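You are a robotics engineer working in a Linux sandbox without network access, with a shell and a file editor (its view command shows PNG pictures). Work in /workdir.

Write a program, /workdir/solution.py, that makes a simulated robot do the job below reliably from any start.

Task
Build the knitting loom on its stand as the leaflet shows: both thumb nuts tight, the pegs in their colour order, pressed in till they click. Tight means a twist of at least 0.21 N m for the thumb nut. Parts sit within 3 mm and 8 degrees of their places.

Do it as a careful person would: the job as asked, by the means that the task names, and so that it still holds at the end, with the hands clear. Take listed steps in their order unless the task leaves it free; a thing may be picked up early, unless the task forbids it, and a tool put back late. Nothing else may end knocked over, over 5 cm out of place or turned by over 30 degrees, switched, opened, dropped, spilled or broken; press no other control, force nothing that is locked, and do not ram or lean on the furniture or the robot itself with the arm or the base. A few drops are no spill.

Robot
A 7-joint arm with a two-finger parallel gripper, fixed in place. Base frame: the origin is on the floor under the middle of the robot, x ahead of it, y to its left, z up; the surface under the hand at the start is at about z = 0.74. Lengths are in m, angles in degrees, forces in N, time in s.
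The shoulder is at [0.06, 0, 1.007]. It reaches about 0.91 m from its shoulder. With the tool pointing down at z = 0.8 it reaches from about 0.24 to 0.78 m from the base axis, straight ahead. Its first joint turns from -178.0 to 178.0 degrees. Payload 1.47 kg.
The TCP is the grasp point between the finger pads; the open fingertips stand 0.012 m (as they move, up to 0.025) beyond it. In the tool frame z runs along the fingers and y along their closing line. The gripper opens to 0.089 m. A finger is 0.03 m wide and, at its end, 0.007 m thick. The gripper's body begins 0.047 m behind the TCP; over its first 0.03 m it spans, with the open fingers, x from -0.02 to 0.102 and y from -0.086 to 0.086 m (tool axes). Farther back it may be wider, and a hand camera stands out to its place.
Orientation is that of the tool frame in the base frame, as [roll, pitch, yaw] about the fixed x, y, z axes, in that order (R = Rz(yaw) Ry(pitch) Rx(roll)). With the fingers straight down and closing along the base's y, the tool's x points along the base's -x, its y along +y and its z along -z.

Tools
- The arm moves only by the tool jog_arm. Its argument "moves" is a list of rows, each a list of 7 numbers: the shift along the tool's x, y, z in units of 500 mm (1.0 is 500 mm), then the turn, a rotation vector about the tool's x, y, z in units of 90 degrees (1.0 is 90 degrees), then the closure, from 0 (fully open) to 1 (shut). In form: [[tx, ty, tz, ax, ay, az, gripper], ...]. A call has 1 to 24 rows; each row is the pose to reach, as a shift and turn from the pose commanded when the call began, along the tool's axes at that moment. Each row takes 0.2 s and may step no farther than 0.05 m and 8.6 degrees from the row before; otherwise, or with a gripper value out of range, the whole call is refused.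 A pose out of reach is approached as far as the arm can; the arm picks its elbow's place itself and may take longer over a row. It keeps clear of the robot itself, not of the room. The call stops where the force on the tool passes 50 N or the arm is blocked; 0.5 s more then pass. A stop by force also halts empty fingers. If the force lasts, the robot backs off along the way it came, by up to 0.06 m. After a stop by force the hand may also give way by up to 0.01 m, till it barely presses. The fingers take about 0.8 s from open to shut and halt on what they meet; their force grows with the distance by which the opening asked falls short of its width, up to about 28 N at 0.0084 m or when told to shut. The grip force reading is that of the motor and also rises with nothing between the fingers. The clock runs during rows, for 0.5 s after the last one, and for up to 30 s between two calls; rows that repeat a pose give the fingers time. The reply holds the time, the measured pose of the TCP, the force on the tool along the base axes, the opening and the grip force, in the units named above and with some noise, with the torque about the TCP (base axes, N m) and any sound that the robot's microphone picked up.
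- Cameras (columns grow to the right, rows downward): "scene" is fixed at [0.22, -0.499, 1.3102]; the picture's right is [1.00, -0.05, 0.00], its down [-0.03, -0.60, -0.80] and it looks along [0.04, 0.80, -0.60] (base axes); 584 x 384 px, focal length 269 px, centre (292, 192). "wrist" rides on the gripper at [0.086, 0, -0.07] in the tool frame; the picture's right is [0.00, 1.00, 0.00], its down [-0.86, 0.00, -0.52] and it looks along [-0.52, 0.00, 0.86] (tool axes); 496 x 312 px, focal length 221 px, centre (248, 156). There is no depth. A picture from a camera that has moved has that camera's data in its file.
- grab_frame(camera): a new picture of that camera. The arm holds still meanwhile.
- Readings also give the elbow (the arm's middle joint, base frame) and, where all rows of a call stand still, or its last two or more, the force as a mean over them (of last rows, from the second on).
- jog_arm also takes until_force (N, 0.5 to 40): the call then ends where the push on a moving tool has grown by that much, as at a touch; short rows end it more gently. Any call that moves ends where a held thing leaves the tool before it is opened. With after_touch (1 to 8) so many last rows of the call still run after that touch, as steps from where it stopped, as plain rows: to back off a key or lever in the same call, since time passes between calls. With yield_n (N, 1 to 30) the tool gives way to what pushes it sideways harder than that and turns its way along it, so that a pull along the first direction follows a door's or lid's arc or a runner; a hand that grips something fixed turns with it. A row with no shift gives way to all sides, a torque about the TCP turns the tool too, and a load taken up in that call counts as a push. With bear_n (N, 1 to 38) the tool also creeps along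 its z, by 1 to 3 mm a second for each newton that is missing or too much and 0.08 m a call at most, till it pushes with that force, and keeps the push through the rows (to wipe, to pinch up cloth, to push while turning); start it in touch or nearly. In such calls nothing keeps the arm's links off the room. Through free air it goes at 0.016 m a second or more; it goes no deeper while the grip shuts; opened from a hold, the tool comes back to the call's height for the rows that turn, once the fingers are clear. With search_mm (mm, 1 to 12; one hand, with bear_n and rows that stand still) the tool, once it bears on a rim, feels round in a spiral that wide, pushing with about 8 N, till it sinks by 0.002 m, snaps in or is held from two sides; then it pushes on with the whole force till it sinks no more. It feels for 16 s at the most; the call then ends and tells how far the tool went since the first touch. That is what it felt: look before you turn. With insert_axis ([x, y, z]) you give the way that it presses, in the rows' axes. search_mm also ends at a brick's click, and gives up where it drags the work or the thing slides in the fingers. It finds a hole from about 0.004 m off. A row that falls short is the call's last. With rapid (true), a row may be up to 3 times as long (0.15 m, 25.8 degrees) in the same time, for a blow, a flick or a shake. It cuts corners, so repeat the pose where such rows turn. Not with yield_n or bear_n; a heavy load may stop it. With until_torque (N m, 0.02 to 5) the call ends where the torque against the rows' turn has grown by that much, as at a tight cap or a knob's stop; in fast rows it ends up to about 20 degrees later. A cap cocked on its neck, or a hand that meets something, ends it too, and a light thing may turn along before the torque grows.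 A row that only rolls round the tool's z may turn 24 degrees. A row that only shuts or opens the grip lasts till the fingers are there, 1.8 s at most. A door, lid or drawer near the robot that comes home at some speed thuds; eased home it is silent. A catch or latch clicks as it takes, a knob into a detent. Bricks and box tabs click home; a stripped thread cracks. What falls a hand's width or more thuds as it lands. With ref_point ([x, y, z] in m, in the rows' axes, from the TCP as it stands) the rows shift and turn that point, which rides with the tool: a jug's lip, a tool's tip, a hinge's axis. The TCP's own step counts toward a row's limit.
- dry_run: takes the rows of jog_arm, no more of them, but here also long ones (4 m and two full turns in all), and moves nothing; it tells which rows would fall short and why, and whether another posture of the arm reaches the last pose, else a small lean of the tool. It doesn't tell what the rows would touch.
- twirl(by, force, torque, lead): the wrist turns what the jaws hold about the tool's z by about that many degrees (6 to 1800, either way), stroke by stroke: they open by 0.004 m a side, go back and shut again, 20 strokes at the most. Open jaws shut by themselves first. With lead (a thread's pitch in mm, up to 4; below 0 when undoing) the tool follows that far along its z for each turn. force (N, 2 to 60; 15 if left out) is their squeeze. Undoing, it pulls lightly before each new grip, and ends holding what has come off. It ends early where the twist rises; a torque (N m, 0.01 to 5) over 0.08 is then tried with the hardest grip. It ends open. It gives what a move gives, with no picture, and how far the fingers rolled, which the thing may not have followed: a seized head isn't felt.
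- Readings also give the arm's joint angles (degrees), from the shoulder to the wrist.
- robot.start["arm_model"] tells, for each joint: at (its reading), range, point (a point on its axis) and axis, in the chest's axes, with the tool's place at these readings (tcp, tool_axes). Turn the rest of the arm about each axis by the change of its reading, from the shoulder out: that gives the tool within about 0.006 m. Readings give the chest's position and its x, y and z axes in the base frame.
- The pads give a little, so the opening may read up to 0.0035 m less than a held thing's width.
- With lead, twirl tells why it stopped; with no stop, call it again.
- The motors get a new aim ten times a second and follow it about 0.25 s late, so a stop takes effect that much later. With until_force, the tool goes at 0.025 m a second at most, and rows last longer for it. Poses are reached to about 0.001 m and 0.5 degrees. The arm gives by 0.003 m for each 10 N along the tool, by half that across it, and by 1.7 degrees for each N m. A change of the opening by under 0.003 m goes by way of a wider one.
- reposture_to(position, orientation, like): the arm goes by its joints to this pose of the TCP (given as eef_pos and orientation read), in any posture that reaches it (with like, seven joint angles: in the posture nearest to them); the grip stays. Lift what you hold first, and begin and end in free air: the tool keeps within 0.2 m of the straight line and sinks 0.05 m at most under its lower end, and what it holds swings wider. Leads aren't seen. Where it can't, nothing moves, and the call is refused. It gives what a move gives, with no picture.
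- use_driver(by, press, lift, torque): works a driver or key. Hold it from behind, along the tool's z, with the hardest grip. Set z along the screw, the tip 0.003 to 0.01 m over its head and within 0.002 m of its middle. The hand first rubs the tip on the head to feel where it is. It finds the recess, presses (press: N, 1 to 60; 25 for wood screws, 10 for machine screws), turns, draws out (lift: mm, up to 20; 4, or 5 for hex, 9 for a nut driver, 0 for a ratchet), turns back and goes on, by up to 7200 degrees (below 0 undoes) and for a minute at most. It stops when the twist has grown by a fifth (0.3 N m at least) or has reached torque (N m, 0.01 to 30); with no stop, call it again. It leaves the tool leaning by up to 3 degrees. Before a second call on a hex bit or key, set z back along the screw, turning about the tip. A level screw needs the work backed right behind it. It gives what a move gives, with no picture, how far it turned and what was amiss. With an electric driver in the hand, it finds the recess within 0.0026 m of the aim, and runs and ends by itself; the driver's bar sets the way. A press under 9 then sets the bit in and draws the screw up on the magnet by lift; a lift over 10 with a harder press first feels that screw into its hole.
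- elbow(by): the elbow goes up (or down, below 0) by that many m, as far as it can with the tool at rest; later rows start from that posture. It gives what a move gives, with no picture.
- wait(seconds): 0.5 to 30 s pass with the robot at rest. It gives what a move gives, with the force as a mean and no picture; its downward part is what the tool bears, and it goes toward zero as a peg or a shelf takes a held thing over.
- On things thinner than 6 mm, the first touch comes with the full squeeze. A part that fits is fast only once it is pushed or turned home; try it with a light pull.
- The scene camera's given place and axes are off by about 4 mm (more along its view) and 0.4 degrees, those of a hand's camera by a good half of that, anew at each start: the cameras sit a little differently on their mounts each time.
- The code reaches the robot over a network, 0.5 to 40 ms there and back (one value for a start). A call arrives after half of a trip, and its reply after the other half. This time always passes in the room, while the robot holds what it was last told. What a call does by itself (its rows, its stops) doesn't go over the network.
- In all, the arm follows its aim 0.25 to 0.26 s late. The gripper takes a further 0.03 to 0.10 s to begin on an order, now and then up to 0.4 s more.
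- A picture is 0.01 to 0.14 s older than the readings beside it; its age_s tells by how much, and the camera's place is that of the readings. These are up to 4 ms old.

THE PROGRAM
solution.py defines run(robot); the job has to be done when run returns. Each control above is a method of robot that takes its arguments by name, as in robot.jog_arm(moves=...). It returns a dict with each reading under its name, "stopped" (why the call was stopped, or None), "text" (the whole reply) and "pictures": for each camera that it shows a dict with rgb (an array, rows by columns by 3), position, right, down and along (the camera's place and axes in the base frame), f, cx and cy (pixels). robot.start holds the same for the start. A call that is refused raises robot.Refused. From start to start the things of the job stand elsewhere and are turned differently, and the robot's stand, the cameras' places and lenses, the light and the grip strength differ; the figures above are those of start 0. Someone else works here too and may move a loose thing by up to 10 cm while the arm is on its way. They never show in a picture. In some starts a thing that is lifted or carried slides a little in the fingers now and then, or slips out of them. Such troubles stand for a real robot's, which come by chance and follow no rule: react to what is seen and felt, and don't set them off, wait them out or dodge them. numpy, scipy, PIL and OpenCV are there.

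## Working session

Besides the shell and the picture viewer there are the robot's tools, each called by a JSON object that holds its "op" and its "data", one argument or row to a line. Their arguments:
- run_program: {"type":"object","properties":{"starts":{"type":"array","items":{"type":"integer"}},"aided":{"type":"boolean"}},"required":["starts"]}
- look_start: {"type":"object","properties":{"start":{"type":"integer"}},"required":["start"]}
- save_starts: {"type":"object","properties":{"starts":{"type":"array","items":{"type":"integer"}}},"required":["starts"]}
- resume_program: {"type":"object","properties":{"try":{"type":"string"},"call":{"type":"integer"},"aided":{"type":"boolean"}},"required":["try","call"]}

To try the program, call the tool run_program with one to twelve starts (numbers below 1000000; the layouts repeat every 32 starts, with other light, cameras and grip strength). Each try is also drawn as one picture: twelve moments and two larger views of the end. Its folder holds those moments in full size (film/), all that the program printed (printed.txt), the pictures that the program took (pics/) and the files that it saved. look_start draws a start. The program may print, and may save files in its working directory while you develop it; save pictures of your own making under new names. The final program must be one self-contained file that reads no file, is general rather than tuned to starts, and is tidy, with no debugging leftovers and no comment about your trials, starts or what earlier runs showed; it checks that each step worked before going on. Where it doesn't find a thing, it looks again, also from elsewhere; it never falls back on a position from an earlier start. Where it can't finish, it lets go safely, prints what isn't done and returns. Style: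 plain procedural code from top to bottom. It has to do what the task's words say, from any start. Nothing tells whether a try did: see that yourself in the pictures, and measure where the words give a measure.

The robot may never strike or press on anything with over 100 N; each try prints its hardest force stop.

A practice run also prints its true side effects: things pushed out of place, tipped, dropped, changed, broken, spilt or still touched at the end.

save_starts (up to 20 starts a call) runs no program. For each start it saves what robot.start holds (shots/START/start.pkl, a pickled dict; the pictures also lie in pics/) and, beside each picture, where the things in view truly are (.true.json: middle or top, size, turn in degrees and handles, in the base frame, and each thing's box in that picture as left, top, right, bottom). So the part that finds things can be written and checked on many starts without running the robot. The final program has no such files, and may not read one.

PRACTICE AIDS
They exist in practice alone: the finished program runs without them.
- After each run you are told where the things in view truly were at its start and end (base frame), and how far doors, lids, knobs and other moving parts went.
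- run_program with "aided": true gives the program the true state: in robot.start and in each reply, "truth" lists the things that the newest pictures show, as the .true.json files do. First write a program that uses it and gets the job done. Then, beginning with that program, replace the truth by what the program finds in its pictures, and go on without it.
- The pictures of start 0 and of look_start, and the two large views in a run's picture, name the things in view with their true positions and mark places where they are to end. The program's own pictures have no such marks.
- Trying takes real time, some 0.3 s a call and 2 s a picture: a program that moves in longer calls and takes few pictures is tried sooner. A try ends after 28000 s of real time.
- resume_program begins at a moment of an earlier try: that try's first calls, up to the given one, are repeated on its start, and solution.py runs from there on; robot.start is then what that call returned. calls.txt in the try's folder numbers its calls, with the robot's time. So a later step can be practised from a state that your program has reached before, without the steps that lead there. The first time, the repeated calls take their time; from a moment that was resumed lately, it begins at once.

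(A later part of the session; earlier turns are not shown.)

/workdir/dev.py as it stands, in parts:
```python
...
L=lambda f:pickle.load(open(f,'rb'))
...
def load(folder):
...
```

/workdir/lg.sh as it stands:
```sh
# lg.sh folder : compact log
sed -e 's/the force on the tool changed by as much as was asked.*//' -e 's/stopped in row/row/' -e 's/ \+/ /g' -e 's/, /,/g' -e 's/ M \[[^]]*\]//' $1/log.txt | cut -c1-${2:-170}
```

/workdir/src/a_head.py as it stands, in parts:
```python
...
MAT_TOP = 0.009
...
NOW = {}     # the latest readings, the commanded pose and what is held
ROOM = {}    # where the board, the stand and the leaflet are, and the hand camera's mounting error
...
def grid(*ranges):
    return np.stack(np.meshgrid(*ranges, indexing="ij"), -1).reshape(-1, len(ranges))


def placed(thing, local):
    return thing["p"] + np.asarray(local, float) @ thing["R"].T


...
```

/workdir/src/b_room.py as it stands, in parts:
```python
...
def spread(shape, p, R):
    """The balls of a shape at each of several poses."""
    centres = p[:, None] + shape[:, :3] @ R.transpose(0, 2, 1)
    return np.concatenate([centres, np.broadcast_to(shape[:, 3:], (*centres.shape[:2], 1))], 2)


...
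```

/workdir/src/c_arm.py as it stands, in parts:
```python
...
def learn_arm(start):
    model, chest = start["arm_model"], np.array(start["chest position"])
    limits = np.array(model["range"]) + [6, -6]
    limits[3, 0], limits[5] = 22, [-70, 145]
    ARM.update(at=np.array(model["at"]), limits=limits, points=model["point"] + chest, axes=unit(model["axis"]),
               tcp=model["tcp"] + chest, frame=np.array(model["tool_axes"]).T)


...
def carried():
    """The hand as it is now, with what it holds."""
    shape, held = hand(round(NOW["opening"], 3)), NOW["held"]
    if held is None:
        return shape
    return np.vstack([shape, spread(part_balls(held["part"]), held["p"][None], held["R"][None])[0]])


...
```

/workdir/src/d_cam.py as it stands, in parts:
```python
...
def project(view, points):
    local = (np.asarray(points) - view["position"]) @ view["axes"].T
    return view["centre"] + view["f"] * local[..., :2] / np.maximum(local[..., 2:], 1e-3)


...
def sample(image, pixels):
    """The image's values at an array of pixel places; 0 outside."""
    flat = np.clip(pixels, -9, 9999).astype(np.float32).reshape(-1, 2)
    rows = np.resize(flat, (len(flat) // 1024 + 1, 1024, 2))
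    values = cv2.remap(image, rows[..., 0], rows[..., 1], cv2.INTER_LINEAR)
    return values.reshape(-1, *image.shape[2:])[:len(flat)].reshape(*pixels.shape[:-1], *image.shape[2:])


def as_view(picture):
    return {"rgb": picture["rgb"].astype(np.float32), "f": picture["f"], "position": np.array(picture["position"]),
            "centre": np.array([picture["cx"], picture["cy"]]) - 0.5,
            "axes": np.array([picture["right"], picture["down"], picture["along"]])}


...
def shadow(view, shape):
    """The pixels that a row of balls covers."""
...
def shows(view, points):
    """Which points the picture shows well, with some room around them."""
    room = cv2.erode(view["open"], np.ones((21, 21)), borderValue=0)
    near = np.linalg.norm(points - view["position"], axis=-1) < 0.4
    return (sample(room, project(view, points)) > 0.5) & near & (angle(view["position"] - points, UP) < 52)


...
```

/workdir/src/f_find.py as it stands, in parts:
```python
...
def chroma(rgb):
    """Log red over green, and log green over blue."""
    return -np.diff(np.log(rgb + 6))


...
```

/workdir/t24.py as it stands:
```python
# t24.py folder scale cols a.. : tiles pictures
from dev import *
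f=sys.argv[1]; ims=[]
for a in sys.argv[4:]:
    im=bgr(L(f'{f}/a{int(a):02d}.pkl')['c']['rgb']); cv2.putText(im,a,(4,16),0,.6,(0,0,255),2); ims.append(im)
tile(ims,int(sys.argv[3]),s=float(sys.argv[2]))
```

{"op": "run_program", "data": {
  "starts": [188,185,190,191,164,165,167,169,171,172,173,174],
  "aided": true
}}

```text
start 188: the program ran to its end; ended at 1260 s after 638 calls; force stops 0; side effects: none; picture: runs/029_start188/film.png
truly, at the start (base frame, m): loom ring middle [0.202, 0.51, 0.756], turned -83.0 degrees; wooden sleeve middle [0.459, 0.226, 0.776], turned 50.0 degrees; wooden sleeve middle [0.605, -0.048, 0.767], turned -50.0 degrees; thumb nut middle [0.264, 0.332, 0.756], turned 174.0 degrees; thumb nut middle [0.418, 0.122, 0.747], turned -127.0 degrees; pink loom peg middle [0.299, 0.213, 0.763], turned -154.0 degrees; teal loom peg middle [0.367, 0.318, 0.755], turned 170.0 degrees; yellow loom peg middle [0.795, 0.206, 0.763], turned 102.0 degrees; pink loom peg middle [0.703, 0.112, 0.763], turned 53.0 degrees; teal loom peg middle [0.666, 0.192, 0.755], turned 40.0 degrees; yellow loom peg middle [0.782, 0.256, 0.763], turned 95.0 degrees; pink loom peg middle [0.481, 0.116, 0.755], turned -144.0 degrees; teal loom peg middle [0.488, 0.035, 0.763], turned 82.0 degrees; yellow loom peg middle [0.718, 0.224, 0.755], turned -151.0 degrees; pink loom peg middle [0.692, 0.047, 0.763], turned -78.0 degrees; teal loom peg middle [0.692, 0.093, 0.746], turned 167.0 degrees
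truly, at the end (base frame, m): loom ring middle [0.488, 0.354, 0.829], turned 135.0 degrees; thumb nut middle [0.561, 0.279, 0.843], turned 117.0 degrees; thumb nut middle [0.412, 0.428, 0.843], turned -152.0 degrees; pink loom peg middle [0.515, 0.402, 0.848], turned -156.0 degrees; teal loom peg middle [0.488, 0.409, 0.849], turned 120.0 degrees; yellow loom peg middle [0.515, 0.306, 0.848], turned 116.0 degrees; pink loom peg middle [0.535, 0.326, 0.848], turned 67.0 degrees; teal loom peg middle [0.543, 0.354, 0.848], turned -135.0 degrees; yellow loom peg middle [0.535, 0.382, 0.848], turned 141.0 degrees; pink loom peg middle [0.46, 0.306, 0.848], turned -59.0 degrees; teal loom peg middle [0.433, 0.354, 0.849], turned 157.0 degrees; yellow loom peg middle [0.46, 0.401, 0.848], turned 30.0 degrees; pink loom peg middle [0.44, 0.381, 0.848], turned -33.0 degrees; teal loom peg middle [0.488, 0.299, 0.848], turned 87.0 degrees; yellow loom peg middle [0.44, 0.326, 0.848], turned -151.0 degrees; loom stand middle [0.487, 0.354, 0.801], turned -45.0 degrees
The loom is built.

start 185: the program ran to its end; ended at 1196 s after 607 calls; force stops 0; side effects: none; picture: runs/029_start185/film.png
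truly, at the start (base frame, m): loom ring middle [0.605, 0.373, 0.756], turned -87.0 degrees; wooden sleeve middle [0.415, -0.025, 0.749], turned 90.0 degrees; wooden sleeve middle [0.591, -0.238, 0.749], turned 173.0 degrees; thumb nut middle [0.44, 0.229, 0.753], turned 97.0 degrees; thumb nut middle [0.473, -0.166, 0.756], turned -1.0 degrees; pink loom peg middle [0.463, 0.009, 0.755], turned -157.0 degrees; teal loom peg middle [0.716, -0.266, 0.746], turned -92.0 degrees; yellow loom peg middle [0.425, -0.165, 0.763], turned 58.0 degrees; pink loom peg middle [0.438, 0.048, 0.763], turned -13.0 degrees; teal loom peg middle [0.472, -0.105, 0.755], turned -83.0 degrees; yellow loom peg middle [0.773, -0.172, 0.763], turned -87.0 degrees; pink loom peg middle [0.557, -0.262, 0.763], turned 86.0 degrees; teal loom peg middle [0.681, -0.24, 0.763], turned -47.0 degrees; yellow loom peg middle [0.534, -0.027, 0.755], turned 180.0 degrees; teal loom peg middle [0.423, 0.124, 0.763], turned -112.0 degrees; yellow loom peg middle [0.624, -0.04, 0.763], turned -168.0 degrees
truly, at the end (base frame, m): loom ring middle [0.645, 0.106, 0.829], turned -90.0 degrees; wooden sleeve middle [0.644, 0.001, 0.794], turned 22.0 degrees; wooden sleeve middle [0.644, 0.211, 0.794], turned 84.0 degrees; thumb nut middle [0.644, 0.211, 0.843], turned -33.0 degrees; thumb nut middle [0.644, 0.001, 0.843], turned -12.0 degrees; pink loom peg middle [0.592, 0.092, 0.848], turned -136.0 degrees; teal loom peg middle [0.684, 0.145, 0.848], turned -167.0 degrees; yellow loom peg middle [0.631, 0.053, 0.849], turned 72.0 degrees; pink loom peg middle [0.698, 0.12, 0.849], turned 45.0 degrees; teal loom peg middle [0.606, 0.067, 0.848], turned -164.0 degrees; yellow loom peg middle [0.659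, 0.159, 0.848], turned -88.0 degrees; pink loom peg middle [0.631, 0.159, 0.849], turned 131.0 degrees; teal loom peg middle [0.606, 0.145, 0.849], turned -1.0 degrees; yellow loom peg middle [0.698, 0.092, 0.848], turned 163.0 degrees; pink loom peg middle [0.659, 0.053, 0.849], turned 141.0 degrees; teal loom peg middle [0.684, 0.067, 0.849], turned -98.0 degrees
The loom is built.

start 190: the program ran to its end; ended at 1215 s after 647 calls; force stops 0; side effects: none; picture: runs/029_start190/film.png
truly, at the start (base frame, m): loom ring middle [0.163, 0.596, 0.756], turned -8.0 degrees; wooden sleeve middle [0.164, 0.362, 0.767], turned -15.0 degrees; wooden sleeve middle [0.479, 0.103, 0.776], turned -127.0 degrees; thumb nut middle [0.535, 0.457, 0.747], turned 98.0 degrees; thumb nut middle [0.607, 0.387, 0.747], turned 153.0 degrees; pink loom peg middle [0.667, 0.346, 0.763], turned 125.0 degrees; yellow loom peg middle [0.576, 0.108, 0.763], turned -55.0 degrees; pink loom peg middle [0.306, 0.243, 0.763], turned 146.0 degrees; teal loom peg middle [0.432, 0.235, 0.755], turned 41.0 degrees; yellow loom peg middle [0.452, 0.132, 0.755], turned 78.0 degrees; pink loom peg middle [0.401, 0.215, 0.755], turned 41.0 degrees; teal loom peg middle [0.706, 0.188, 0.763], turned -53.0 degrees; yellow loom peg middle [0.636, 0.118, 0.763], turned 143.0 degrees; pink loom peg middle [0.686, 0.262, 0.754], turned 159.0 degrees; teal loom peg middle [0.627, 0.161, 0.763], turned 84.0 degrees; yellow loom peg middle [0.286, 0.296, 0.754], turned -87.0 degrees
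truly, at the end (base frame, m): loom ring middle [0.417, 0.423, 0.829], turned -45.0 degrees; wooden sleeve middle [0.492, 0.349, 0.794], turned -45.0 degrees; wooden sleeve middle [0.342, 0.496, 0.794], turned -83.0 degrees; thumb nut middle [0.342, 0.496, 0.843], turned -106.0 degrees; thumb nut middle [0.492, 0.349, 0.843], turned -82.0 degrees; pink loom peg middle [0.465, 0.396, 0.848], turned 154.0 degrees; teal loom peg middle [0.417, 0.478, 0.848], turned 44.0 degrees; yellow loom peg middle [0.445, 0.376, 0.848], turned -42.0 degrees; pink loom peg middle [0.39, 0.376, 0.849], turned 146.0 degrees; teal loom peg middle [0.417, 0.368, 0.848], turned 40.0 degrees; yellow loom peg middle [0.37, 0.396, 0.849], turned 134.0 degrees; pink loom peg middle [0.369, 0.45, 0.848], turned -2.0 degrees; teal loom peg middle [0.472, 0.424, 0.849], turned 6.0 degrees; yellow loom peg middle [0.389, 0.471, 0.849], turned 159.0 degrees; pink loom peg middle [0.444, 0.471, 0.849], turned 137.0 degrees; teal loom peg middle [0.362, 0.423, 0.848], turned 144.0 degrees
The loom is built.

start 191: the program ran to its end; ended at 1242 s after 611 calls; force stops 0; side effects: none; picture: runs/029_start191/film.png
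truly, at the start (base frame, m): loom ring middle [0.266, 0.654, 0.755], turned 134.0 degrees; wooden sleeve middle [0.342, 0.398, 0.776], turned 149.0 degrees; wooden sleeve middle [0.353, 0.265, 0.767], turned -35.0 degrees; thumb nut middle [0.488, 0.17, 0.756], turned 121.0 degrees; thumb nut middle [0.605, 0.243, 0.756], turned 68.0 degrees; pink loom peg middle [0.613, 0.08, 0.763], turned -67.0 degrees; teal loom peg middle [0.614, 0.328, 0.755], turned -131.0 degrees; yellow loom peg middle [0.387, 0.187, 0.763], turned -109.0 degrees; pink loom peg middle [0.623, 0.445, 0.763], turned 80.0 degrees; teal loom peg middle [0.536, 0.153, 0.755], turned -93.0 degrees; yellow loom peg middle [0.565, 0.27, 0.755], turned 88.0 degrees; pink loom peg middle [0.458, 0.276, 0.755], turned -109.0 degrees; teal loom peg middle [0.585, 0.096, 0.754], turned 3.0 degrees; yellow loom peg middle [0.653, 0.372, 0.755], turned 6.0 degrees; pink loom peg middle [0.59, 0.299, 0.755], turned -48.0 degrees; teal loom peg middle [0.743, 0.224, 0.763], turned -71.0 degrees
truly, at the end (base frame, m): loom ring middle [0.487, 0.424, 0.829], turned 135.0 degrees; wooden sleeve middle [0.413, 0.498, 0.794], turned 148.0 degrees; wooden sleeve middle [0.561, 0.348, 0.794], turned -48.0 degrees; thumb nut middle [0.413, 0.497, 0.843], turned 176.0 degrees; thumb nut middle [0.561, 0.349, 0.843], turned 27.0 degrees; pink loom peg middle [0.46, 0.376, 0.849], turned -22.0 degrees; teal loom peg middle [0.543, 0.424, 0.848], turned 31.0 degrees; yellow loom peg middle [0.515, 0.376, 0.849], turned -109.0 degrees; pink loom peg middle [0.44, 0.452, 0.848], turned 141.0 degrees; teal loom peg middle [0.487, 0.479, 0.848], turned 1.0 degrees; yellow loom peg middle [0.44, 0.396, 0.85],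 turned 149.0 degrees; pink loom peg middle [0.515, 0.472, 0.849], turned 134.0 degrees; teal loom peg middle [0.487, 0.369, 0.848], turned -89.0 degrees; yellow loom peg middle [0.535, 0.451, 0.848], turned 14.0 degrees; pink loom peg middle [0.535, 0.396, 0.848], turned -119.0 degrees; teal loom peg middle [0.432, 0.424, 0.849], turned -11.0 degrees
Mishap: the nut isn't in the grip
The loom is built.

start 164: the program ran to its end; ended at 1447 s after 767 calls; force stops 0; side effects: none; picture: runs/029_start164/film.png
truly, at the start (base frame, m): loom ring middle [0.204, 0.468, 0.756], turned -118.0 degrees; wooden sleeve middle [0.246, 0.207, 0.767], turned 21.0 degrees; wooden sleeve middle [0.655, 0.015, 0.767], turned -109.0 degrees; thumb nut middle [0.393, 0.137, 0.756], turned 15.0 degrees; thumb nut middle [0.339, 0.165, 0.756], turned -127.0 degrees; pink loom peg middle [0.713, 0.233, 0.763], turned -120.0 degrees; teal loom peg middle [0.614, 0.089, 0.762], turned 155.0 degrees; yellow loom peg middle [0.462, 0.155, 0.755], turned 78.0 degrees; pink loom peg middle [0.725, 0.063, 0.763], turned -34.0 degrees; teal loom peg middle [0.517, 0.167, 0.755], turned 160.0 degrees; yellow loom peg middle [0.43, 0.099, 0.755], turned 94.0 degrees; pink loom peg middle [0.326, 0.273, 0.755], turned 1.0 degrees; teal loom peg middle [0.688, 0.25, 0.763], turned 68.0 degrees; yellow loom peg middle [0.28, 0.257, 0.755], turned 113.0 degrees; pink loom peg middle [0.36, 0.22, 0.755], turned 20.0 degrees; teal loom peg middle [0.624, -0.033, 0.763], turned -23.0 degrees
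truly, at the end (base frame, m): loom ring middle [0.453, 0.319, 0.829], turned 136.0 degrees; wooden sleeve middle [0.378, 0.391, 0.794], turned 23.0 degrees; wooden sleeve middle [0.527, 0.245, 0.794], turned -82.0 degrees; thumb nut middle [0.528, 0.245, 0.843], turned 9.0 degrees; thumb nut middle [0.377, 0.391, 0.843], turned -137.0 degrees; pink loom peg middle [0.501, 0.292, 0.848], turned -60.0 degrees; teal loom peg middle [0.454, 0.264, 0.848], turned 78.0 degrees; yellow loom peg middle [0.482, 0.271, 0.848], turned -167.0 degrees; pink loom peg middle [0.405, 0.345, 0.849], turned 11.0 degrees; teal loom peg middle [0.452, 0.374, 0.849], turned 119.0 degrees; yellow loom peg middle [0.425, 0.366, 0.848], turned 30.0 degrees; pink loom peg middle [0.48, 0.367, 0.848], turned -15.0 degrees; teal loom peg middle [0.398, 0.318, 0.849], turned 112.0 degrees; yellow loom peg middle [0.406, 0.29, 0.849], turned 106.0 degrees; pink loom peg middle [0.426, 0.27, 0.848], turned -59.0 degrees; teal loom peg middle [0.508, 0.32, 0.848], turned 37.0 degrees
Mishap: the arm was stopped on its way
Mishap: the ring isn't in the grip
The loom is built.

start 165: the program ran to its end; ended at 1295 s after 662 calls; force stops 0; side effects: none; picture: runs/029_start165/film.png
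truly, at the start (base frame, m): loom ring middle [0.104, 0.625, 0.756], turned 126.0 degrees; wooden sleeve middle [0.192, 0.347, 0.767], turned -175.0 degrees; wooden sleeve middle [0.215, 0.46, 0.776], turned 138.0 degrees; thumb nut middle [0.301, 0.636, 0.756], turned 151.0 degrees; thumb nut middle [0.56, 0.146, 0.747], turned 53.0 degrees; pink loom peg middle [0.576, 0.209, 0.763], turned 148.0 degrees; teal loom peg middle [0.42, 0.11, 0.746], turned -122.0 degrees; yellow loom peg middle [0.227, 0.408, 0.755], turned 42.0 degrees; pink loom peg middle [0.537, 0.445, 0.763], turned -30.0 degrees; teal loom peg middle [0.269, 0.239, 0.763], turned -63.0 degrees; yellow loom peg middle [0.667, 0.336, 0.763], turned -163.0 degrees; pink loom peg middle [0.632, 0.252, 0.763], turned 176.0 degrees; teal loom peg middle [0.465, 0.246, 0.755], turned -131.0 degrees; yellow loom peg middle [0.477, 0.301, 0.755], turned 54.0 degrees; pink loom peg middle [0.673, 0.256, 0.763], turned 111.0 degrees; teal loom peg middle [0.613, 0.332, 0.755], turned 80.0 degrees
truly, at the end (base frame, m): loom ring middle [0.38, 0.458, 0.829], turned 134.0 degrees; wooden sleeve middle [0.307, 0.534, 0.794], turned 172.0 degrees; thumb nut middle [0.307, 0.534, 0.843], turned 101.0 degrees; thumb nut middle [0.454, 0.384, 0.843], turned 58.0 degrees; pink loom peg middle [0.333, 0.487, 0.849], turned -180.0 degrees; teal loom peg middle [0.38, 0.404, 0.848], turned 43.0 degrees; yellow loom peg middle [0.333, 0.432, 0.849], turned 122.0 degrees; pink loom peg middle [0.352, 0.411, 0.848], turned 19.0 degrees; teal loom peg middle [0.325, 0.46, 0.849], turned -33.0 degrees; yellow loom peg middle [0.407, 0.411, 0.848], turned -163.0 degrees; pink loom peg middle [0.428, 0.43, 0.848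], turned -168.0 degrees; teal loom peg middle [0.435, 0.458, 0.848], turned 16.0 degrees; yellow loom peg middle [0.428, 0.486, 0.848], turned -10.0 degrees; pink loom peg middle [0.408, 0.506, 0.849], turned 140.0 degrees; teal loom peg middle [0.381, 0.513, 0.848], turned -9.0 degrees; yellow loom peg middle [0.353, 0.507, 0.848], turned -139.0 degrees
Mishap: the peg isn't in the grip
The loom is built.

start 167: the program ran to its end; ended at 1306 s after 634 calls; force stops 0; side effects: none; picture: runs/029_start167/film.png
truly, at the start (base frame, m): loom ring middle [0.23, 0.589, 0.756], turned -5.0 degrees; wooden sleeve middle [0.291, 0.233, 0.767], turned 96.0 degrees; wooden sleeve middle [0.157, 0.365, 0.749], turned 132.0 degrees; thumb nut middle [0.346, 0.337, 0.756], turned -68.0 degrees; thumb nut middle [0.24, 0.282, 0.747], turned 162.0 degrees; pink loom peg middle [0.686, 0.189, 0.755], turned 132.0 degrees; teal loom peg middle [0.513, 0.109, 0.755], turned 8.0 degrees; yellow loom peg middle [0.686, 0.255, 0.755], turned -118.0 degrees; pink loom peg middle [0.373, 0.153, 0.763], turned 14.0 degrees; teal loom peg middle [0.334, 0.208, 0.763], turned -124.0 degrees; yellow loom peg middle [0.672, 0.163, 0.763], turned -165.0 degrees; pink loom peg middle [0.612, 0.052, 0.763], turned -104.0 degrees; teal loom peg middle [0.697, 0.293, 0.763], turned 152.0 degrees; yellow loom peg middle [0.61, 0.168, 0.755], turned 72.0 degrees; pink loom peg middle [0.646, 0.294, 0.755], turned 79.0 degrees; teal loom peg middle [0.559, 0.005, 0.763], turned -117.0 degrees
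truly, at the end (base frame, m): loom ring middle [0.453, 0.388, 0.829], turned -45.0 degrees; wooden sleeve middle [0.379, 0.462, 0.794], turned 83.0 degrees; thumb nut middle [0.379, 0.462, 0.843], turned 145.0 degrees; thumb nut middle [0.527, 0.313, 0.843], turned 119.0 degrees; pink loom peg middle [0.48, 0.436, 0.849], turned 132.0 degrees; teal loom peg middle [0.453, 0.443, 0.848], turned 31.0 degrees; yellow loom peg middle [0.501, 0.416, 0.848], turned -49.0 degrees; pink loom peg middle [0.405, 0.416, 0.849], turned 27.0 degrees; teal loom peg middle [0.453, 0.333, 0.848], turned -169.0 degrees; yellow loom peg middle [0.481, 0.341, 0.849], turned -179.0 degrees; teal loom peg middle [0.508, 0.389, 0.849], turned -118.0 degrees; yellow loom peg middle [0.425, 0.436, 0.848], turned 93.0 degrees; pink loom peg middle [0.501, 0.361, 0.848], turned 133.0 degrees; teal loom peg middle [0.398, 0.388, 0.849], turned -57.0 degrees; yellow loom peg middle [0.406, 0.361, 0.849], turned 133.0 degrees; loom stand middle [0.453, 0.387, 0.801], turned -45.0 degrees
The loom is built.

start 169: the program ran to its end; ended at 587 s after 331 calls; force stops 0; side effects: none; picture: runs/029_start169/film.png
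truly, at the start (base frame, m): loom ring middle [0.283, 0.527, 0.755], turned 43.0 degrees; wooden sleeve middle [0.296, 0.367, 0.776], turned -121.0 degrees; wooden sleeve middle [0.805, 0.088, 0.767], turned -101.0 degrees; thumb nut middle [0.341, 0.207, 0.747], turned -59.0 degrees; thumb nut middle [0.391, 0.258, 0.756], turned 162.0 degrees; pink loom peg middle [0.583, 0.168, 0.755], turned -15.0 degrees; teal loom peg middle [0.47, 0.086, 0.763], turned -134.0 degrees; yellow loom peg middle [0.477, 0.039, 0.763], turned -152.0 degrees; pink loom peg middle [0.374, 0.165, 0.763], turned -33.0 degrees; teal loom peg middle [0.824, 0.167, 0.763], turned -81.0 degrees; yellow loom peg middle [0.504, -0.002, 0.763], turned 111.0 degrees; pink loom peg middle [0.687, 0.296, 0.763], turned -18.0 degrees; teal loom peg middle [0.619, 0.375, 0.763], turned 102.0 degrees; yellow loom peg middle [0.56, -0.003, 0.763], turned -108.0 degrees; pink loom peg middle [0.629, -0.027, 0.763], turned -92.0 degrees; teal loom peg middle [0.667, -0.043, 0.763], turned -47.0 degrees
truly, at the end (base frame, m): loom ring middle [0.283, 0.527, 0.755], turned 43.0 degrees; wooden sleeve middle [0.296, 0.367, 0.776], turned -121.0 degrees; wooden sleeve middle [0.805, 0.088, 0.767], turned -101.0 degrees; thumb nut middle [0.341, 0.207, 0.747], turned -59.0 degrees; thumb nut middle [0.391, 0.258, 0.756], turned 162.0 degrees; pink loom peg middle [0.583, 0.168, 0.755], turned -15.0 degrees; teal loom peg middle [0.47, 0.086, 0.763], turned -134.0 degrees; yellow loom peg middle [0.477, 0.039, 0.763], turned -152.0 degrees; pink loom peg middle [0.374, 0.165, 0.763], turned -33.0 degrees; teal loom peg middle [0.824, 0.167, 0.763], turned -81.0 degrees; yellow loom peg middle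 [0.504, -0.002, 0.763], turned 111.0 degrees; pink loom peg middle [0.687, 0.296, 0.763], turned -18.0 degrees; teal loom peg middle [0.619, 0.375, 0.763], turned 102.0 degrees; yellow loom peg middle [0.56, -0.003, 0.763], turned -108.0 degrees; yellow loom peg middle [0.753, 0.254, 0.763], turned -3.0 degrees; loom project board middle [0.486, 0.281, 0.751], turned -45.0 degrees
Stopped: a wood sleeve is nowhere to be found
Not done: 2 x wood sleeve.
Not done: 1 x wood ring.
Not done: 2 x yellow nut.
Not done: 4 x pink peg.
Not done: 4 x teal peg.
Not done: 4 x yellow peg.

start 171: the program ran to its end; ended at 1258 s after 643 calls; force stops 0; side effects: none; picture: runs/029_start171/film.png
truly, at the start (base frame, m): loom ring middle [0.227, 0.483, 0.754], turned 24.0 degrees; wooden sleeve middle [0.405, 0.209, 0.776], turned -107.0 degrees; wooden sleeve middle [0.458, 0.144, 0.776], turned 118.0 degrees; thumb nut middle [0.564, -0.059, 0.756], turned 118.0 degrees; pink loom peg middle [0.45, 0.018, 0.763], turned 156.0 degrees; teal loom peg middle [0.713, 0.038, 0.763], turned -94.0 degrees; yellow loom peg middle [0.716, 0.167, 0.755], turned -103.0 degrees; pink loom peg middle [0.356, 0.107, 0.763], turned -38.0 degrees; teal loom peg middle [0.78, 0.047, 0.763], turned 20.0 degrees; yellow loom peg middle [0.535, -0.027, 0.755], turned 147.0 degrees; pink loom peg middle [0.417, 0.035, 0.763], turned 173.0 degrees; teal loom peg middle [0.305, 0.146, 0.763], turned 118.0 degrees; yellow loom peg middle [0.517, 0.019, 0.755], turned 27.0 degrees; pink loom peg middle [0.664, 0.131, 0.755], turned -121.0 degrees; teal loom peg middle [0.692, -0.026, 0.763], turned 167.0 degrees; yellow loom peg middle [0.346, 0.173, 0.755], turned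 21.0 degrees
truly, at the end (base frame, m): loom ring middle [0.486, 0.283, 0.829], turned -45.0 degrees; wooden sleeve middle [0.412, 0.356, 0.794], turned -92.0 degrees; wooden sleeve middle [0.561, 0.208, 0.794], turned 129.0 degrees; thumb nut middle [0.412, 0.356, 0.843], turned 70.0 degrees; thumb nut middle [0.561, 0.208, 0.843], turned 102.0 degrees; pink loom peg middle [0.459, 0.235, 0.849], turned -174.0 degrees; teal loom peg middle [0.431, 0.283, 0.848], turned -19.0 degrees; yellow loom peg middle [0.439, 0.256, 0.848], turned 106.0 degrees; pink loom peg middle [0.514, 0.331, 0.849], turned -23.0 degrees; teal loom peg middle [0.486, 0.338, 0.849], turned 51.0 degrees; yellow loom peg middle [0.514, 0.236, 0.848], turned -128.0 degrees; pink loom peg middle [0.534, 0.256, 0.849], turned -156.0 degrees; teal loom peg middle [0.487, 0.228, 0.849], turned 73.0 degrees; yellow loom peg middle [0.459, 0.331, 0.848], turned 30.0 degrees; pink loom peg middle [0.439, 0.311, 0.849], turned -15.0 degrees; teal loom peg middle [0.541, 0.283, 0.848], turned -119.0 degrees
The loom is built.

start 172: the program ran to its end; ended at 1446 s after 700 calls; force stops 0; side effects: none; picture: runs/029_start172/film.png
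truly, at the start (base frame, m): loom ring middle [0.308, 0.493, 0.756], turned 32.0 degrees; wooden sleeve middle [0.703, 0.354, 0.767], turned 104.0 degrees; wooden sleeve middle [0.85, 0.133, 0.767], turned -48.0 degrees; thumb nut middle [0.492, 0.249, 0.756], turned -171.0 degrees; thumb nut middle [0.562, 0.125, 0.756], turned 177.0 degrees; pink loom peg middle [0.652, 0.008, 0.755], turned 33.0 degrees; teal loom peg middle [0.731, 0.282, 0.755], turned 171.0 degrees; yellow loom peg middle [0.499, 0.199, 0.755], turned 113.0 degrees; pink loom peg middle [0.317, 0.263, 0.746], turned -134.0 degrees; teal loom peg middle [0.593, 0.04, 0.763], turned -151.0 degrees; yellow loom peg middle [0.703, 0.227, 0.755], turned 30.0 degrees; pink loom peg middle [0.447, 0.459, 0.755], turned 122.0 degrees; teal loom peg middle [0.516, 0.17, 0.755], turned 36.0 degrees; pink loom peg middle [0.661, 0.395, 0.763], turned 124.0 degrees; teal loom peg middle [0.411, 0.193, 0.763], turned 1.0 degrees; loom stand middle [0.557, 0.352, 0.801], turned -45.0 degrees
truly, at the end (base frame, m): loom ring middle [0.558, 0.353, 0.829], turned -45.0 degrees; wooden sleeve middle [0.483, 0.427, 0.794], turned 113.0 degrees; wooden sleeve middle [0.632, 0.279, 0.794], turned -38.0 degrees; thumb nut middle [0.632, 0.279, 0.843], turned 92.0 degrees; thumb nut middle [0.484, 0.427, 0.843], turned 176.0 degrees; pink loom peg middle [0.53, 0.306, 0.848], turned 144.0 degrees; teal loom peg middle [0.558, 0.408, 0.848], turned -29.0 degrees; yellow loom peg middle [0.53, 0.401, 0.848], turned 31.0 degrees; pink loom peg middle [0.51, 0.381, 0.849], turned 134.0 degrees; teal loom peg middle [0.613, 0.354, 0.849], turned -91.0 degrees; yellow loom peg middle [0.605, 0.381, 0.848],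 turned -175.0 degrees; pink loom peg middle [0.585, 0.401, 0.848], turned 48.0 degrees; teal loom peg middle [0.558, 0.298, 0.848], turned -119.0 degrees; yellow loom peg middle [0.511, 0.326, 0.849], turned 121.0 degrees; pink loom peg middle [0.606, 0.326, 0.849], turned 125.0 degrees; teal loom peg middle [0.503, 0.353, 0.848], turned 46.0 degrees
Mishap: a peg can't be pushed
The loom is built.

start 173: the program ran to its end; ended at 1370 s after 728 calls; force stops 0; side effects: none; picture: runs/029_start173/film.png
truly, at the start (base frame, m): loom ring middle [0.277, 0.457, 0.756], turned -131.0 degrees; wooden sleeve middle [0.31, 0.29, 0.749], turned -44.0 degrees; wooden sleeve middle [0.539, 0.122, 0.776], turned -92.0 degrees; thumb nut middle [0.399, 0.231, 0.751], turned 154.0 degrees; thumb nut middle [0.726, 0.091, 0.756], turned -62.0 degrees; pink loom peg middle [0.733, 0.023, 0.763], turned 26.0 degrees; teal loom peg middle [0.683, 0.017, 0.746], turned -51.0 degrees; yellow loom peg middle [0.763, 0.062, 0.763], turned -51.0 degrees; pink loom peg middle [0.477, 0.104, 0.763], turned -129.0 degrees; teal loom peg middle [0.606, 0.094, 0.755], turned -138.0 degrees; yellow loom peg middle [0.77, 0.308, 0.763], turned -48.0 degrees; pink loom peg middle [0.816, 0.122, 0.763], turned -3.0 degrees; teal loom peg middle [0.744, 0.193, 0.762], turned 131.0 degrees; yellow loom peg middle [0.614, 0.436, 0.763], turned -100.0 degrees; pink loom peg middle [0.779, 0.252, 0.754], turned 168.0 degrees; teal loom peg middle [0.457, 0.19, 0.754], turned -105.0 degrees
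truly, at the end (base frame, m): loom ring middle [0.558, 0.353, 0.829], turned 135.0 degrees; wooden sleeve middle [0.482, 0.426, 0.794], turned -67.0 degrees; thumb nut middle [0.632, 0.279, 0.843], turned -108.0 degrees; thumb nut middle [0.483, 0.426, 0.843], turned -10.0 degrees; pink loom peg middle [0.531, 0.305, 0.849], turned 56.0 degrees; teal loom peg middle [0.558, 0.408, 0.849], turned -142.0 degrees; yellow loom peg middle [0.586, 0.305, 0.848], turned -21.0 degrees; pink loom peg middle [0.606, 0.326, 0.849], turned -117.0 degrees; teal loom peg middle [0.614, 0.353, 0.848], turned 29.0 degrees; yellow loom peg middle [0.531, 0.4, 0.849], turned -33.0 degrees; pink loom peg middle [0.511, 0.38, 0.849], turned 25.0 degrees; teal loom peg middle [0.503, 0.352, 0.849], turned 101.0 degrees; yellow loom peg middle [0.606, 0.381, 0.849], turned 66.0 degrees; pink loom peg middle [0.585, 0.4, 0.848], turned 119.0 degrees; teal loom peg middle [0.559, 0.297, 0.849], turned -119.0 degrees; yellow loom peg middle [0.511, 0.325, 0.848], turned 83.0 degrees
The loom is built.

start 174: the program ran to its end; ended at 1499 s after 768 calls; force stops 0; side effects: none; picture: runs/029_start174/film.png
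truly, at the start (base frame, m): loom ring middle [0.117, 0.628, 0.756], turned 176.0 degrees; wooden sleeve middle [0.321, 0.218, 0.767], turned 24.0 degrees; wooden sleeve middle [0.223, 0.395, 0.776], turned 30.0 degrees; thumb nut middle [0.218, 0.331, 0.747], turned 7.0 degrees; thumb nut middle [0.141, 0.417, 0.751], turned -38.0 degrees; pink loom peg middle [0.405, 0.222, 0.755], turned -141.0 degrees; teal loom peg middle [0.608, 0.344, 0.754], turned 137.0 degrees; yellow loom peg middle [0.36, 0.2, 0.763], turned 127.0 degrees; pink loom peg middle [0.258, 0.369, 0.755], turned 86.0 degrees; teal loom peg middle [0.558, 0.118, 0.763], turned -125.0 degrees; yellow loom peg middle [0.485, 0.138, 0.755], turned 148.0 degrees; pink loom peg middle [0.395, 0.151, 0.763], turned 100.0 degrees; teal loom peg middle [0.569, 0.169, 0.763], turned 155.0 degrees; yellow loom peg middle [0.27, 0.422, 0.755], turned -71.0 degrees; pink loom peg middle [0.504, 0.103, 0.763], turned -129.0 degrees; teal loom peg middle [0.498, 0.28, 0.761], turned -98.0 degrees
truly, at the end (base frame, m): loom ring middle [0.38, 0.459, 0.829], turned 135.0 degrees; wooden sleeve middle [0.307, 0.533, 0.794], turned 51.0 degrees; wooden sleeve middle [0.453, 0.383, 0.794], turned 23.0 degrees; thumb nut middle [0.306, 0.533, 0.843], turned -3.0 degrees; thumb nut middle [0.454, 0.383, 0.843], turned -48.0 degrees; pink loom peg middle [0.408, 0.506, 0.849], turned 152.0 degrees; teal loom peg middle [0.38, 0.404, 0.848], turned -120.0 degrees; yellow loom peg middle [0.353, 0.507, 0.849], turned 128.0 degrees; pink loom peg middle [0.352, 0.411, 0.848], turned 76.0 degrees; teal loom peg middle [0.325, 0.459, 0.848], turned -42.0 degrees; yellow loom peg middle [0.428, 0.486, 0.848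], turned -151.0 degrees; pink loom peg middle [0.427, 0.431, 0.849], turned 117.0 degrees; teal loom peg middle [0.435, 0.458, 0.848], turned -161.0 degrees; yellow loom peg middle [0.332, 0.432, 0.848], turned 119.0 degrees; pink loom peg middle [0.332, 0.487, 0.849], turned -85.0 degrees; teal loom peg middle [0.38, 0.514, 0.849], turned -111.0 degrees
Mishap: a part is no longer where it was
Mishap: a part is no longer where it was
Mishap: a part is no longer where it was
The loom is built.
```

```bash
cd /workdir; cat runs/029_start169/log.txt | cut -c1-200 | head -20; for s in 164 165 172 174 191; do echo == $s; sh lg.sh runs/029_start$s 190 | grep -B2 -A1 "TROUBLE" | grep -v "^--"; done; python3 t24.py runs/029_start169 0.8 3 0 1 3 5 11 12
```

```text
256s c152 a47 search 2 22 14
378s c208 a63 search 3 38 15
503s c288 a89 search 2 26 15
558s c324 a99 gone wring(-0.316,0.030,0.015 t7 az-179) 0.32 3.95
576s c330 a101 search 3 38 15
== 164
232s c155 a33 at [-0.2 -0.1 -0.7] F [-0.2,0.4,0.7] w 46.0
233s c156 a33 shut [-0.2 -0.3 -0.8] F [-0.3,-0.4,-0.4] w 30.6
236s c159 a33 TROUBLE the arm was stopped on its way
249s c171 a35 search 0 2 16
287s c206 a44 at [ 0.2 -0.4 0.4] F [-0.7,0.8,0.9] w 46.4
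288s c207 a44 shut [-0.2 -0.4 0.3] F [0.1,-0.6,0.4] w 30.5
290s c208 a44 TROUBLE the ring isn't in the grip
301s c219 a46 search 0 2 17
== 165
927s c429 a65 at [ 0. -0.4 0.6] F [0.3,-0.3,0.0] w 23.9
929s c430 a65 shut [ 0. -0.4 0.6] F [0.5,0.4,0.7] w 0.0
929s c430 a65 TROUBLE the peg isn't in the grip
939s c439 a67 search 0 2 17
== 172
199s c112 a25 pushed [-27.3 26.8 2.5] F [-0.4,-0.3,4.0] w 0.0 row 3: 
208s c121 a27 search 0 2 17
208s c121 a27 TROUBLE a peg can't be pushed
216s c128 a29 stand [-0.41 -0.03 0. ] 0.09 0.98 1.76
== 174
245s c151 a33 MOVE ynut(-0.138,-0.147,0.012 t51 az-97) lean 0 w 28 open 38 -> ynut(-0.240,-0.010,0.016 t0 az0) rest 176 real 504
255s c155 a34 confirm ynut(-0.138,-0.147,0.012 t51 az-97) [-3.1 -1.86 0. ] 5.19 0.89 1.00
255s c155 a34 TROUBLE a part is no longer where it was
264s c162 a36 search 0 2 17
532s c246 a51 MOVE ynut(-0.028,-0.157,0.014 t93 az34) lean -90 w 28 open 38 -> ynut(-0.220,-0.090,0.023 t90 az128) rest 366 real 997
542s c250 a52 confirm ynut(-0.028,-0.157,0.014 t93 az34) [ 4.56 -1.24 0. ] 1.89 0.79 1.02
542s c250 a52 TROUBLE a part is no longer where it was
550s c257 a54 search 0 2 17
1043s c493 a85 MOVE tpeg(0.211,0.007,0.022 t61 az-128) lean 45 w 14 open 24 -> tpeg(0.040,0.011,0.109 t0 az-30) built 141 real 1847
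1050s c498 a86 confirm tpeg(0.211,0.007,0.022 t61 az-128) [ 1.72 4.12 -0. ] 11.84 0.64 0.84
1050s c498 a86 TROUBLE a part is no longer where it was
1058s c505 a88 search 0 2 17
== 191
217s c147 a32 at [0.3 0.3 0.5] F [0.0,-0.2,-0.1] w 37.4
219s c148 a32 shut [0.3 0.3 0.5] F [-0.4,-0.3,-0.5] w 0.2
219s c148 a32 TROUBLE the nut isn't in the grip
238s c163 a36 search 0 4 17
```

View /workdir/v/a.png

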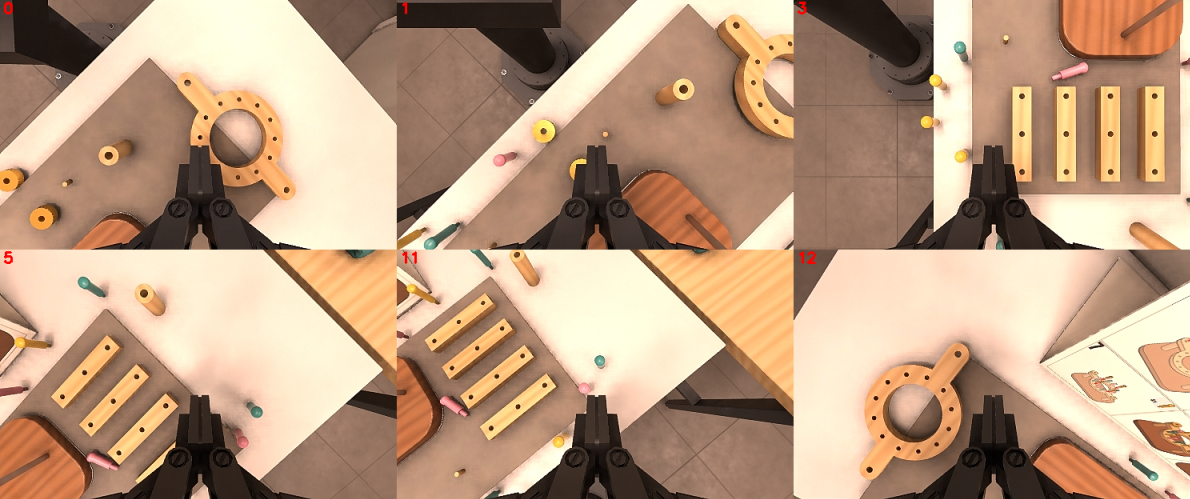

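```bash
cd /workdir && cat > t30.py <<'E'
from dev import *
rows=[]
for f in sorted(glob.glob('runs/01[678]_start*')+glob.glob('runs/02[579]_start*')):
    try:
        if not glob.glob(f+'/a05.pkl'): continue
        if int(f[5:8])<19:
            V,T=load(f)
        else:
            learn_arm(L(f+'/start.pkl')); ROOM.clear(); ROOM.update(L(sorted(glob.glob(f+'/s0*.pkl'))[0])[1]); V=[]
            for k in range(11):
                e=L(f'{f}/a{k:02d}.pkl'); NOW.update(e['now']); v=as_view(e['c']); v['open']=1-shadow(v,spread(carried(),NOW['p'][None],NOW['R'][None])[0]).astype(np.float32); V.append(v)
    except Exception as e: print(f,e); continue
    out=[]
    for pts in (grid(np.arange(0.33, 0.5, 0.01), np.arange(-0.15, 0.3, 0.01), [0]), grid(np.arange(-0.29, 0.15, 0.01), np.arange(-0.12, -0.04, 0.01), [MAT_TOP])):
        b=placed(ROOM['board'],pts); s=np.vstack([sample(v['rgb'],project(v,b[shows(v,b)])) for v in V[:11]]); out.append((np.median(chroma(s),0),np.median(s,0),(s.max(1)>245).mean()))
    print(f[5:],'table',out[0][1].round(),out[0][0].round(2),'clip %.2f'%out[0][2],'mat',out[1][1].round(),'mat-table',(out[1][0]-out[0][0]).round(3))
E
OMP_NUM_THREADS=1 python3 t30.py
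```

```text
016_start32 table [241. 247. 239.] [-0.02  0.04] clip 0.63 mat [144. 139. 124.] mat-table [0.052 0.075]
016_start33 table [181. 178. 181.] [ 0.02 -0.01] clip 0.00 mat [102.  96.  90.] mat-table [0.046 0.065]
016_start34 table [196. 195. 189.] [0.01 0.03] clip 0.00 mat [109. 102.  92.] mat-table [0.053 0.064]
016_start35 table [194. 181. 163.] [0.07 0.11] clip 0.00 mat [116. 101.  83.] mat-table [0.058 0.072]
016_start36 table [209. 203. 188.] [0.03 0.07] clip 0.00 mat [107.  97.  83.] mat-table [0.058 0.071]
016_start37 table [194. 193. 178.] [0.   0.08] clip 0.00 mat [108. 102.  88.] mat-table [0.052 0.07 ]
016_start38 table [202. 199. 193.] [0.01 0.03] clip 0.00 mat [119. 111. 100.] mat-table [0.056 0.069]
016_start39 table [222. 223. 220.] [-0.    0.01] clip 0.08 mat [118. 113. 104.] mat-table [0.045 0.064]
016_start40 table [200. 200. 199.] [0.   0.01] clip 0.00 mat [115. 109. 101.] mat-table [0.051 0.058]
016_start41 table [227. 210. 193.] [0.08 0.08] clip 0.03 mat [132. 114.  98.] mat-table [0.055 0.067]
016_start42 table [245. 235. 228.] [0.04 0.03] clip 0.48 mat [138. 126. 113.] mat-table [0.049 0.069]
017_start45 table [244. 236. 225.] [0.03 0.04] clip 0.47 mat [152. 139. 124.] mat-table [0.054 0.066]
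017_start57 table [209. 203. 189.] [0.03 0.07] clip 0.00 mat [111. 102.  88.] mat-table [0.051 0.064]
017_start58 table [214. 212. 210.] [0.01 0.01] clip 0.00 mat [109. 102.  95.] mat-table [0.048 0.062]
017_start59 table [193. 195. 192.] [-0.01  0.02] clip 0.00 mat [110. 106.  96.] mat-table [0.049 0.061]
017_start61 table [205. 201. 190.] [0.02 0.06] clip 0.00 mat [117. 109.  95.] mat-table [0.056 0.068]
018_start43 table [230. 219. 204.] [0.04 0.06] clip 0.20 mat [120. 108.  94.] mat-table [0.057 0.069]
018_start44 table [158. 154. 141.] [0.03 0.09] clip 0.00 mat [89. 82. 69.] mat-table [0.047 0.065]
018_start46 table [218. 217. 214.] [0.01 0.02] clip 0.03 mat [135. 127. 117.] mat-table [0.047 0.065]
018_start47 table [182. 177. 170.] [0.03 0.04] clip 0.00 mat [102.  94.  84.] mat-table [0.052 0.058]
018_start48 table [239. 227. 213.] [0.05 0.07] clip 0.25 mat [131. 116. 100.] mat-table [0.06  0.072]
018_start49 table [234. 217. 204.] [0.07 0.06] clip 0.20 mat [122. 105.  92.] mat-table [0.06  0.067]
018_start50 table [214. 207. 196.] [0.03 0.06] clip 0.00 mat [127. 117. 101.] mat-table [0.052 0.068]
018_start51 table [175. 185. 188.] [-0.05 -0.02] clip 0.00 mat [108. 108. 103.] mat-table [0.043 0.061]
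025_start103 table [179. 182. 170.] [-0.01  0.07] clip 0.00 mat [107. 103.  89.] mat-table [0.051 0.064]
025_start84 table [204. 204. 186.] [0.   0.09] clip 0.00 mat [112. 105.  89.] mat-table [0.052 0.069]
025_start85 table [215. 208. 198.] [0.03 0.05] clip 0.00 mat [117. 108.  96.] mat-table [0.05  0.065]
025_start86 table [203. 190. 177.] [0.07 0.07] clip 0.01 mat [119. 105.  89.] mat-table [0.05  0.066]
025_start87 table [204. 203. 193.] [0.   0.05] clip 0.00 mat [113. 107.  95.] mat-table [0.049 0.06 ]
025_start88 table [185. 178. 166.] [0.04 0.07] clip 0.00 mat [97. 89. 78.] mat-table [0.046 0.056]
027_start128 table [156. 166. 164.] [-0.06  0.01] clip 0.00 mat [96. 96. 88.] mat-table [0.052 0.064]
027_start129 table [160. 167. 169.] [-0.03 -0.  ] clip 0.00 mat [96. 95. 89.] mat-table [0.046 0.059]
027_start134 table [219. 219. 220.] [ 0.   -0.01] clip 0.00 mat [129. 123. 116.] mat-table [0.045 0.061]
027_start138 table [211. 208. 197.] [0.01 0.06] clip 0.00 mat [133. 123. 107.] mat-table [0.059 0.082]
027_start153 table [208. 204. 200.] [0.02 0.02] clip 0.05 mat [118. 110. 100.] mat-table [0.05  0.061]
027_start156 table [213. 215. 216.] [-0.01 -0.  ] clip 0.01 mat [113. 108. 100.] mat-table [0.054 0.067]
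029_start164 table [206. 202. 191.] [0.02 0.06] clip 0.00 mat [106.  98.  84.] mat-table [0.054 0.068]
029_start165 table [176. 175. 172.] [0.01 0.02] clip 0.00 mat [98. 93. 85.] mat-table [0.051 0.066]
029_start167 table [204. 207. 205.] [-0.01  0.01] clip 0.00 mat [118. 113. 104.] mat-table [0.053 0.061]
029_start169 table [255. 243. 214.] [0.05 0.12] clip 0.94 mat [181. 140. 114.] mat-table [0.203 0.065]
029_start171 table [199. 198. 194.] [0.   0.02] clip 0.00 mat [113. 106.  97.] mat-table [0.054 0.064]
029_start172 table [188. 190. 178.] [-0.01  0.06] clip 0.00 mat [109. 104.  91.] mat-table [0.049 0.066]
029_start173 table [192. 184. 170.] [0.04 0.08] clip 0.00 mat [110.  99.  85.] mat-table [0.054 0.068]
029_start174 table [215. 206. 186.] [0.05 0.1 ] clip 0.00 mat [138. 125. 104.] mat-table [0.056 0.075]
029_start185 table [212. 199. 179.] [0.06 0.11] clip 0.00 mat [124. 109.  90.] mat-table [0.058 0.073]
029_start188 table [164. 164. 158.] [-0.    0.04] clip 0.00 mat [102.  98.  88.] mat-table [0.049 0.065]
029_start190 table [186. 187. 178.] [-0.    0.04] clip 0.00 mat [109. 104.  94.] mat-table [0.047 0.06 ]
029_start191 table [175. 168. 153.] [0.05 0.09] clip 0.00 mat [107.  97.  83.] mat-table [0.049 0.062]
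```

{"op": "save_starts", "data": {
  "starts": [1000,1001,1002,1003,1004,1005,1006,1007,1008,1009,1010,1011,1012,1013,1014,1015,1016,1017,1018,1019]
}}

```text
shots/1000: start.pkl, pics/000_scene.true.json, pics/000_wrist.true.json
shots/1001: start.pkl, pics/000_scene.true.json, pics/000_wrist.true.json
shots/1002: start.pkl, pics/000_scene.true.json, pics/000_wrist.true.json
shots/1003: start.pkl, pics/000_scene.true.json, pics/000_wrist.true.json
shots/1004: start.pkl, pics/000_scene.true.json, pics/000_wrist.true.json
shots/1005: start.pkl, pics/000_scene.true.json, pics/000_wrist.true.json
shots/1006: start.pkl, pics/000_scene.true.json, pics/000_wrist.true.json
shots/1007: start.pkl, pics/000_scene.true.json, pics/000_wrist.true.json
shots/1008: start.pkl, pics/000_scene.true.json, pics/000_wrist.true.json
shots/1009: start.pkl, pics/000_scene.true.json, pics/000_wrist.true.json
shots/1010: start.pkl, pics/000_scene.true.json, pics/000_wrist.true.json
shots/1011: start.pkl, pics/000_scene.true.json, pics/000_wrist.true.json
shots/1012: start.pkl, pics/000_scene.true.json, pics/000_wrist.true.json
shots/1013: start.pkl, pics/000_scene.true.json, pics/000_wrist.true.json
shots/1014: start.pkl, pics/000_scene.true.json, pics/000_wrist.true.json
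shots/1015: start.pkl, pics/000_scene.true.json, pics/000_wrist.true.json
shots/1016: start.pkl, pics/000_scene.true.json, pics/000_wrist.true.json
shots/1017: start.pkl, pics/000_scene.true.json, pics/000_wrist.true.json
shots/1018: start.pkl, pics/000_scene.true.json, pics/000_wrist.true.json
shots/1019: start.pkl, pics/000_scene.true.json, pics/000_wrist.true.json
```

{"op": "save_starts", "data": {
  "starts": [1020,1021,1022,1023,1024,1025,1026,1027,1028,1029,1030,1031,1032,1033,1034,1035,1036,1037,1038,1039]
}}

```text
shots/1020: start.pkl, pics/000_scene.true.json, pics/000_wrist.true.json
shots/1021: start.pkl, pics/000_scene.true.json, pics/000_wrist.true.json
shots/1022: start.pkl, pics/000_scene.true.json, pics/000_wrist.true.json
shots/1023: start.pkl, pics/000_scene.true.json, pics/000_wrist.true.json
shots/1024: start.pkl, pics/000_scene.true.json, pics/000_wrist.true.json
shots/1025: start.pkl, pics/000_scene.true.json, pics/000_wrist.true.json
shots/1026: start.pkl, pics/000_scene.true.json, pics/000_wrist.true.json
shots/1027: start.pkl, pics/000_scene.true.json, pics/000_wrist.true.json
shots/1028: start.pkl, pics/000_scene.true.json, pics/000_wrist.true.json
shots/1029: start.pkl, pics/000_scene.true.json, pics/000_wrist.true.json
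shots/1030: start.pkl, pics/000_scene.true.json, pics/000_wrist.true.json
shots/1031: start.pkl, pics/000_scene.true.json, pics/000_wrist.true.json
shots/1032: start.pkl, pics/000_scene.true.json, pics/000_wrist.true.json
shots/1033: start.pkl, pics/000_scene.true.json, pics/000_wrist.true.json
shots/1034: start.pkl, pics/000_scene.true.json, pics/000_wrist.true.json
shots/1035: start.pkl, pics/000_scene.true.json, pics/000_wrist.true.json
shots/1036: start.pkl, pics/000_scene.true.json, pics/000_wrist.true.json
shots/1037: start.pkl, pics/000_scene.true.json, pics/000_wrist.true.json
shots/1038: start.pkl, pics/000_scene.true.json, pics/000_wrist.true.json
shots/1039: start.pkl, pics/000_scene.true.json, pics/000_wrist.true.json
```

{"op": "save_starts", "data": {
  "starts": [1040,1041,1042,1043,1044,1045,1046,1047,1048,1049,1050,1051,1052,1053,1054,1055,1056,1057,1058,1059]
}}

```text
shots/1040: start.pkl, pics/000_scene.true.json, pics/000_wrist.true.json
shots/1041: start.pkl, pics/000_scene.true.json, pics/000_wrist.true.json
shots/1042: start.pkl, pics/000_scene.true.json, pics/000_wrist.true.json
shots/1043: start.pkl, pics/000_scene.true.json, pics/000_wrist.true.json
shots/1044: start.pkl, pics/000_scene.true.json, pics/000_wrist.true.json
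shots/1045: start.pkl, pics/000_scene.true.json, pics/000_wrist.true.json
shots/1046: start.pkl, pics/000_scene.true.json, pics/000_wrist.true.json
shots/1047: start.pkl, pics/000_scene.true.json, pics/000_wrist.true.json
shots/1048: start.pkl, pics/000_scene.true.json, pics/000_wrist.true.json
shots/1049: start.pkl, pics/000_scene.true.json, pics/000_wrist.true.json
shots/1050: start.pkl, pics/000_scene.true.json, pics/000_wrist.true.json
shots/1051: start.pkl, pics/000_scene.true.json, pics/000_wrist.true.json
shots/1052: start.pkl, pics/000_scene.true.json, pics/000_wrist.true.json
shots/1053: start.pkl, pics/000_scene.true.json, pics/000_wrist.true.json
shots/1054: start.pkl, pics/000_scene.true.json, pics/000_wrist.true.json
shots/1055: start.pkl, pics/000_scene.true.json, pics/000_wrist.true.json
shots/1056: start.pkl, pics/000_scene.true.json, pics/000_wrist.true.json
shots/1057: start.pkl, pics/000_scene.true.json, pics/000_wrist.true.json
shots/1058: start.pkl, pics/000_scene.true.json, pics/000_wrist.true.json
shots/1059: start.pkl, pics/000_scene.true.json, pics/000_wrist.true.json
```

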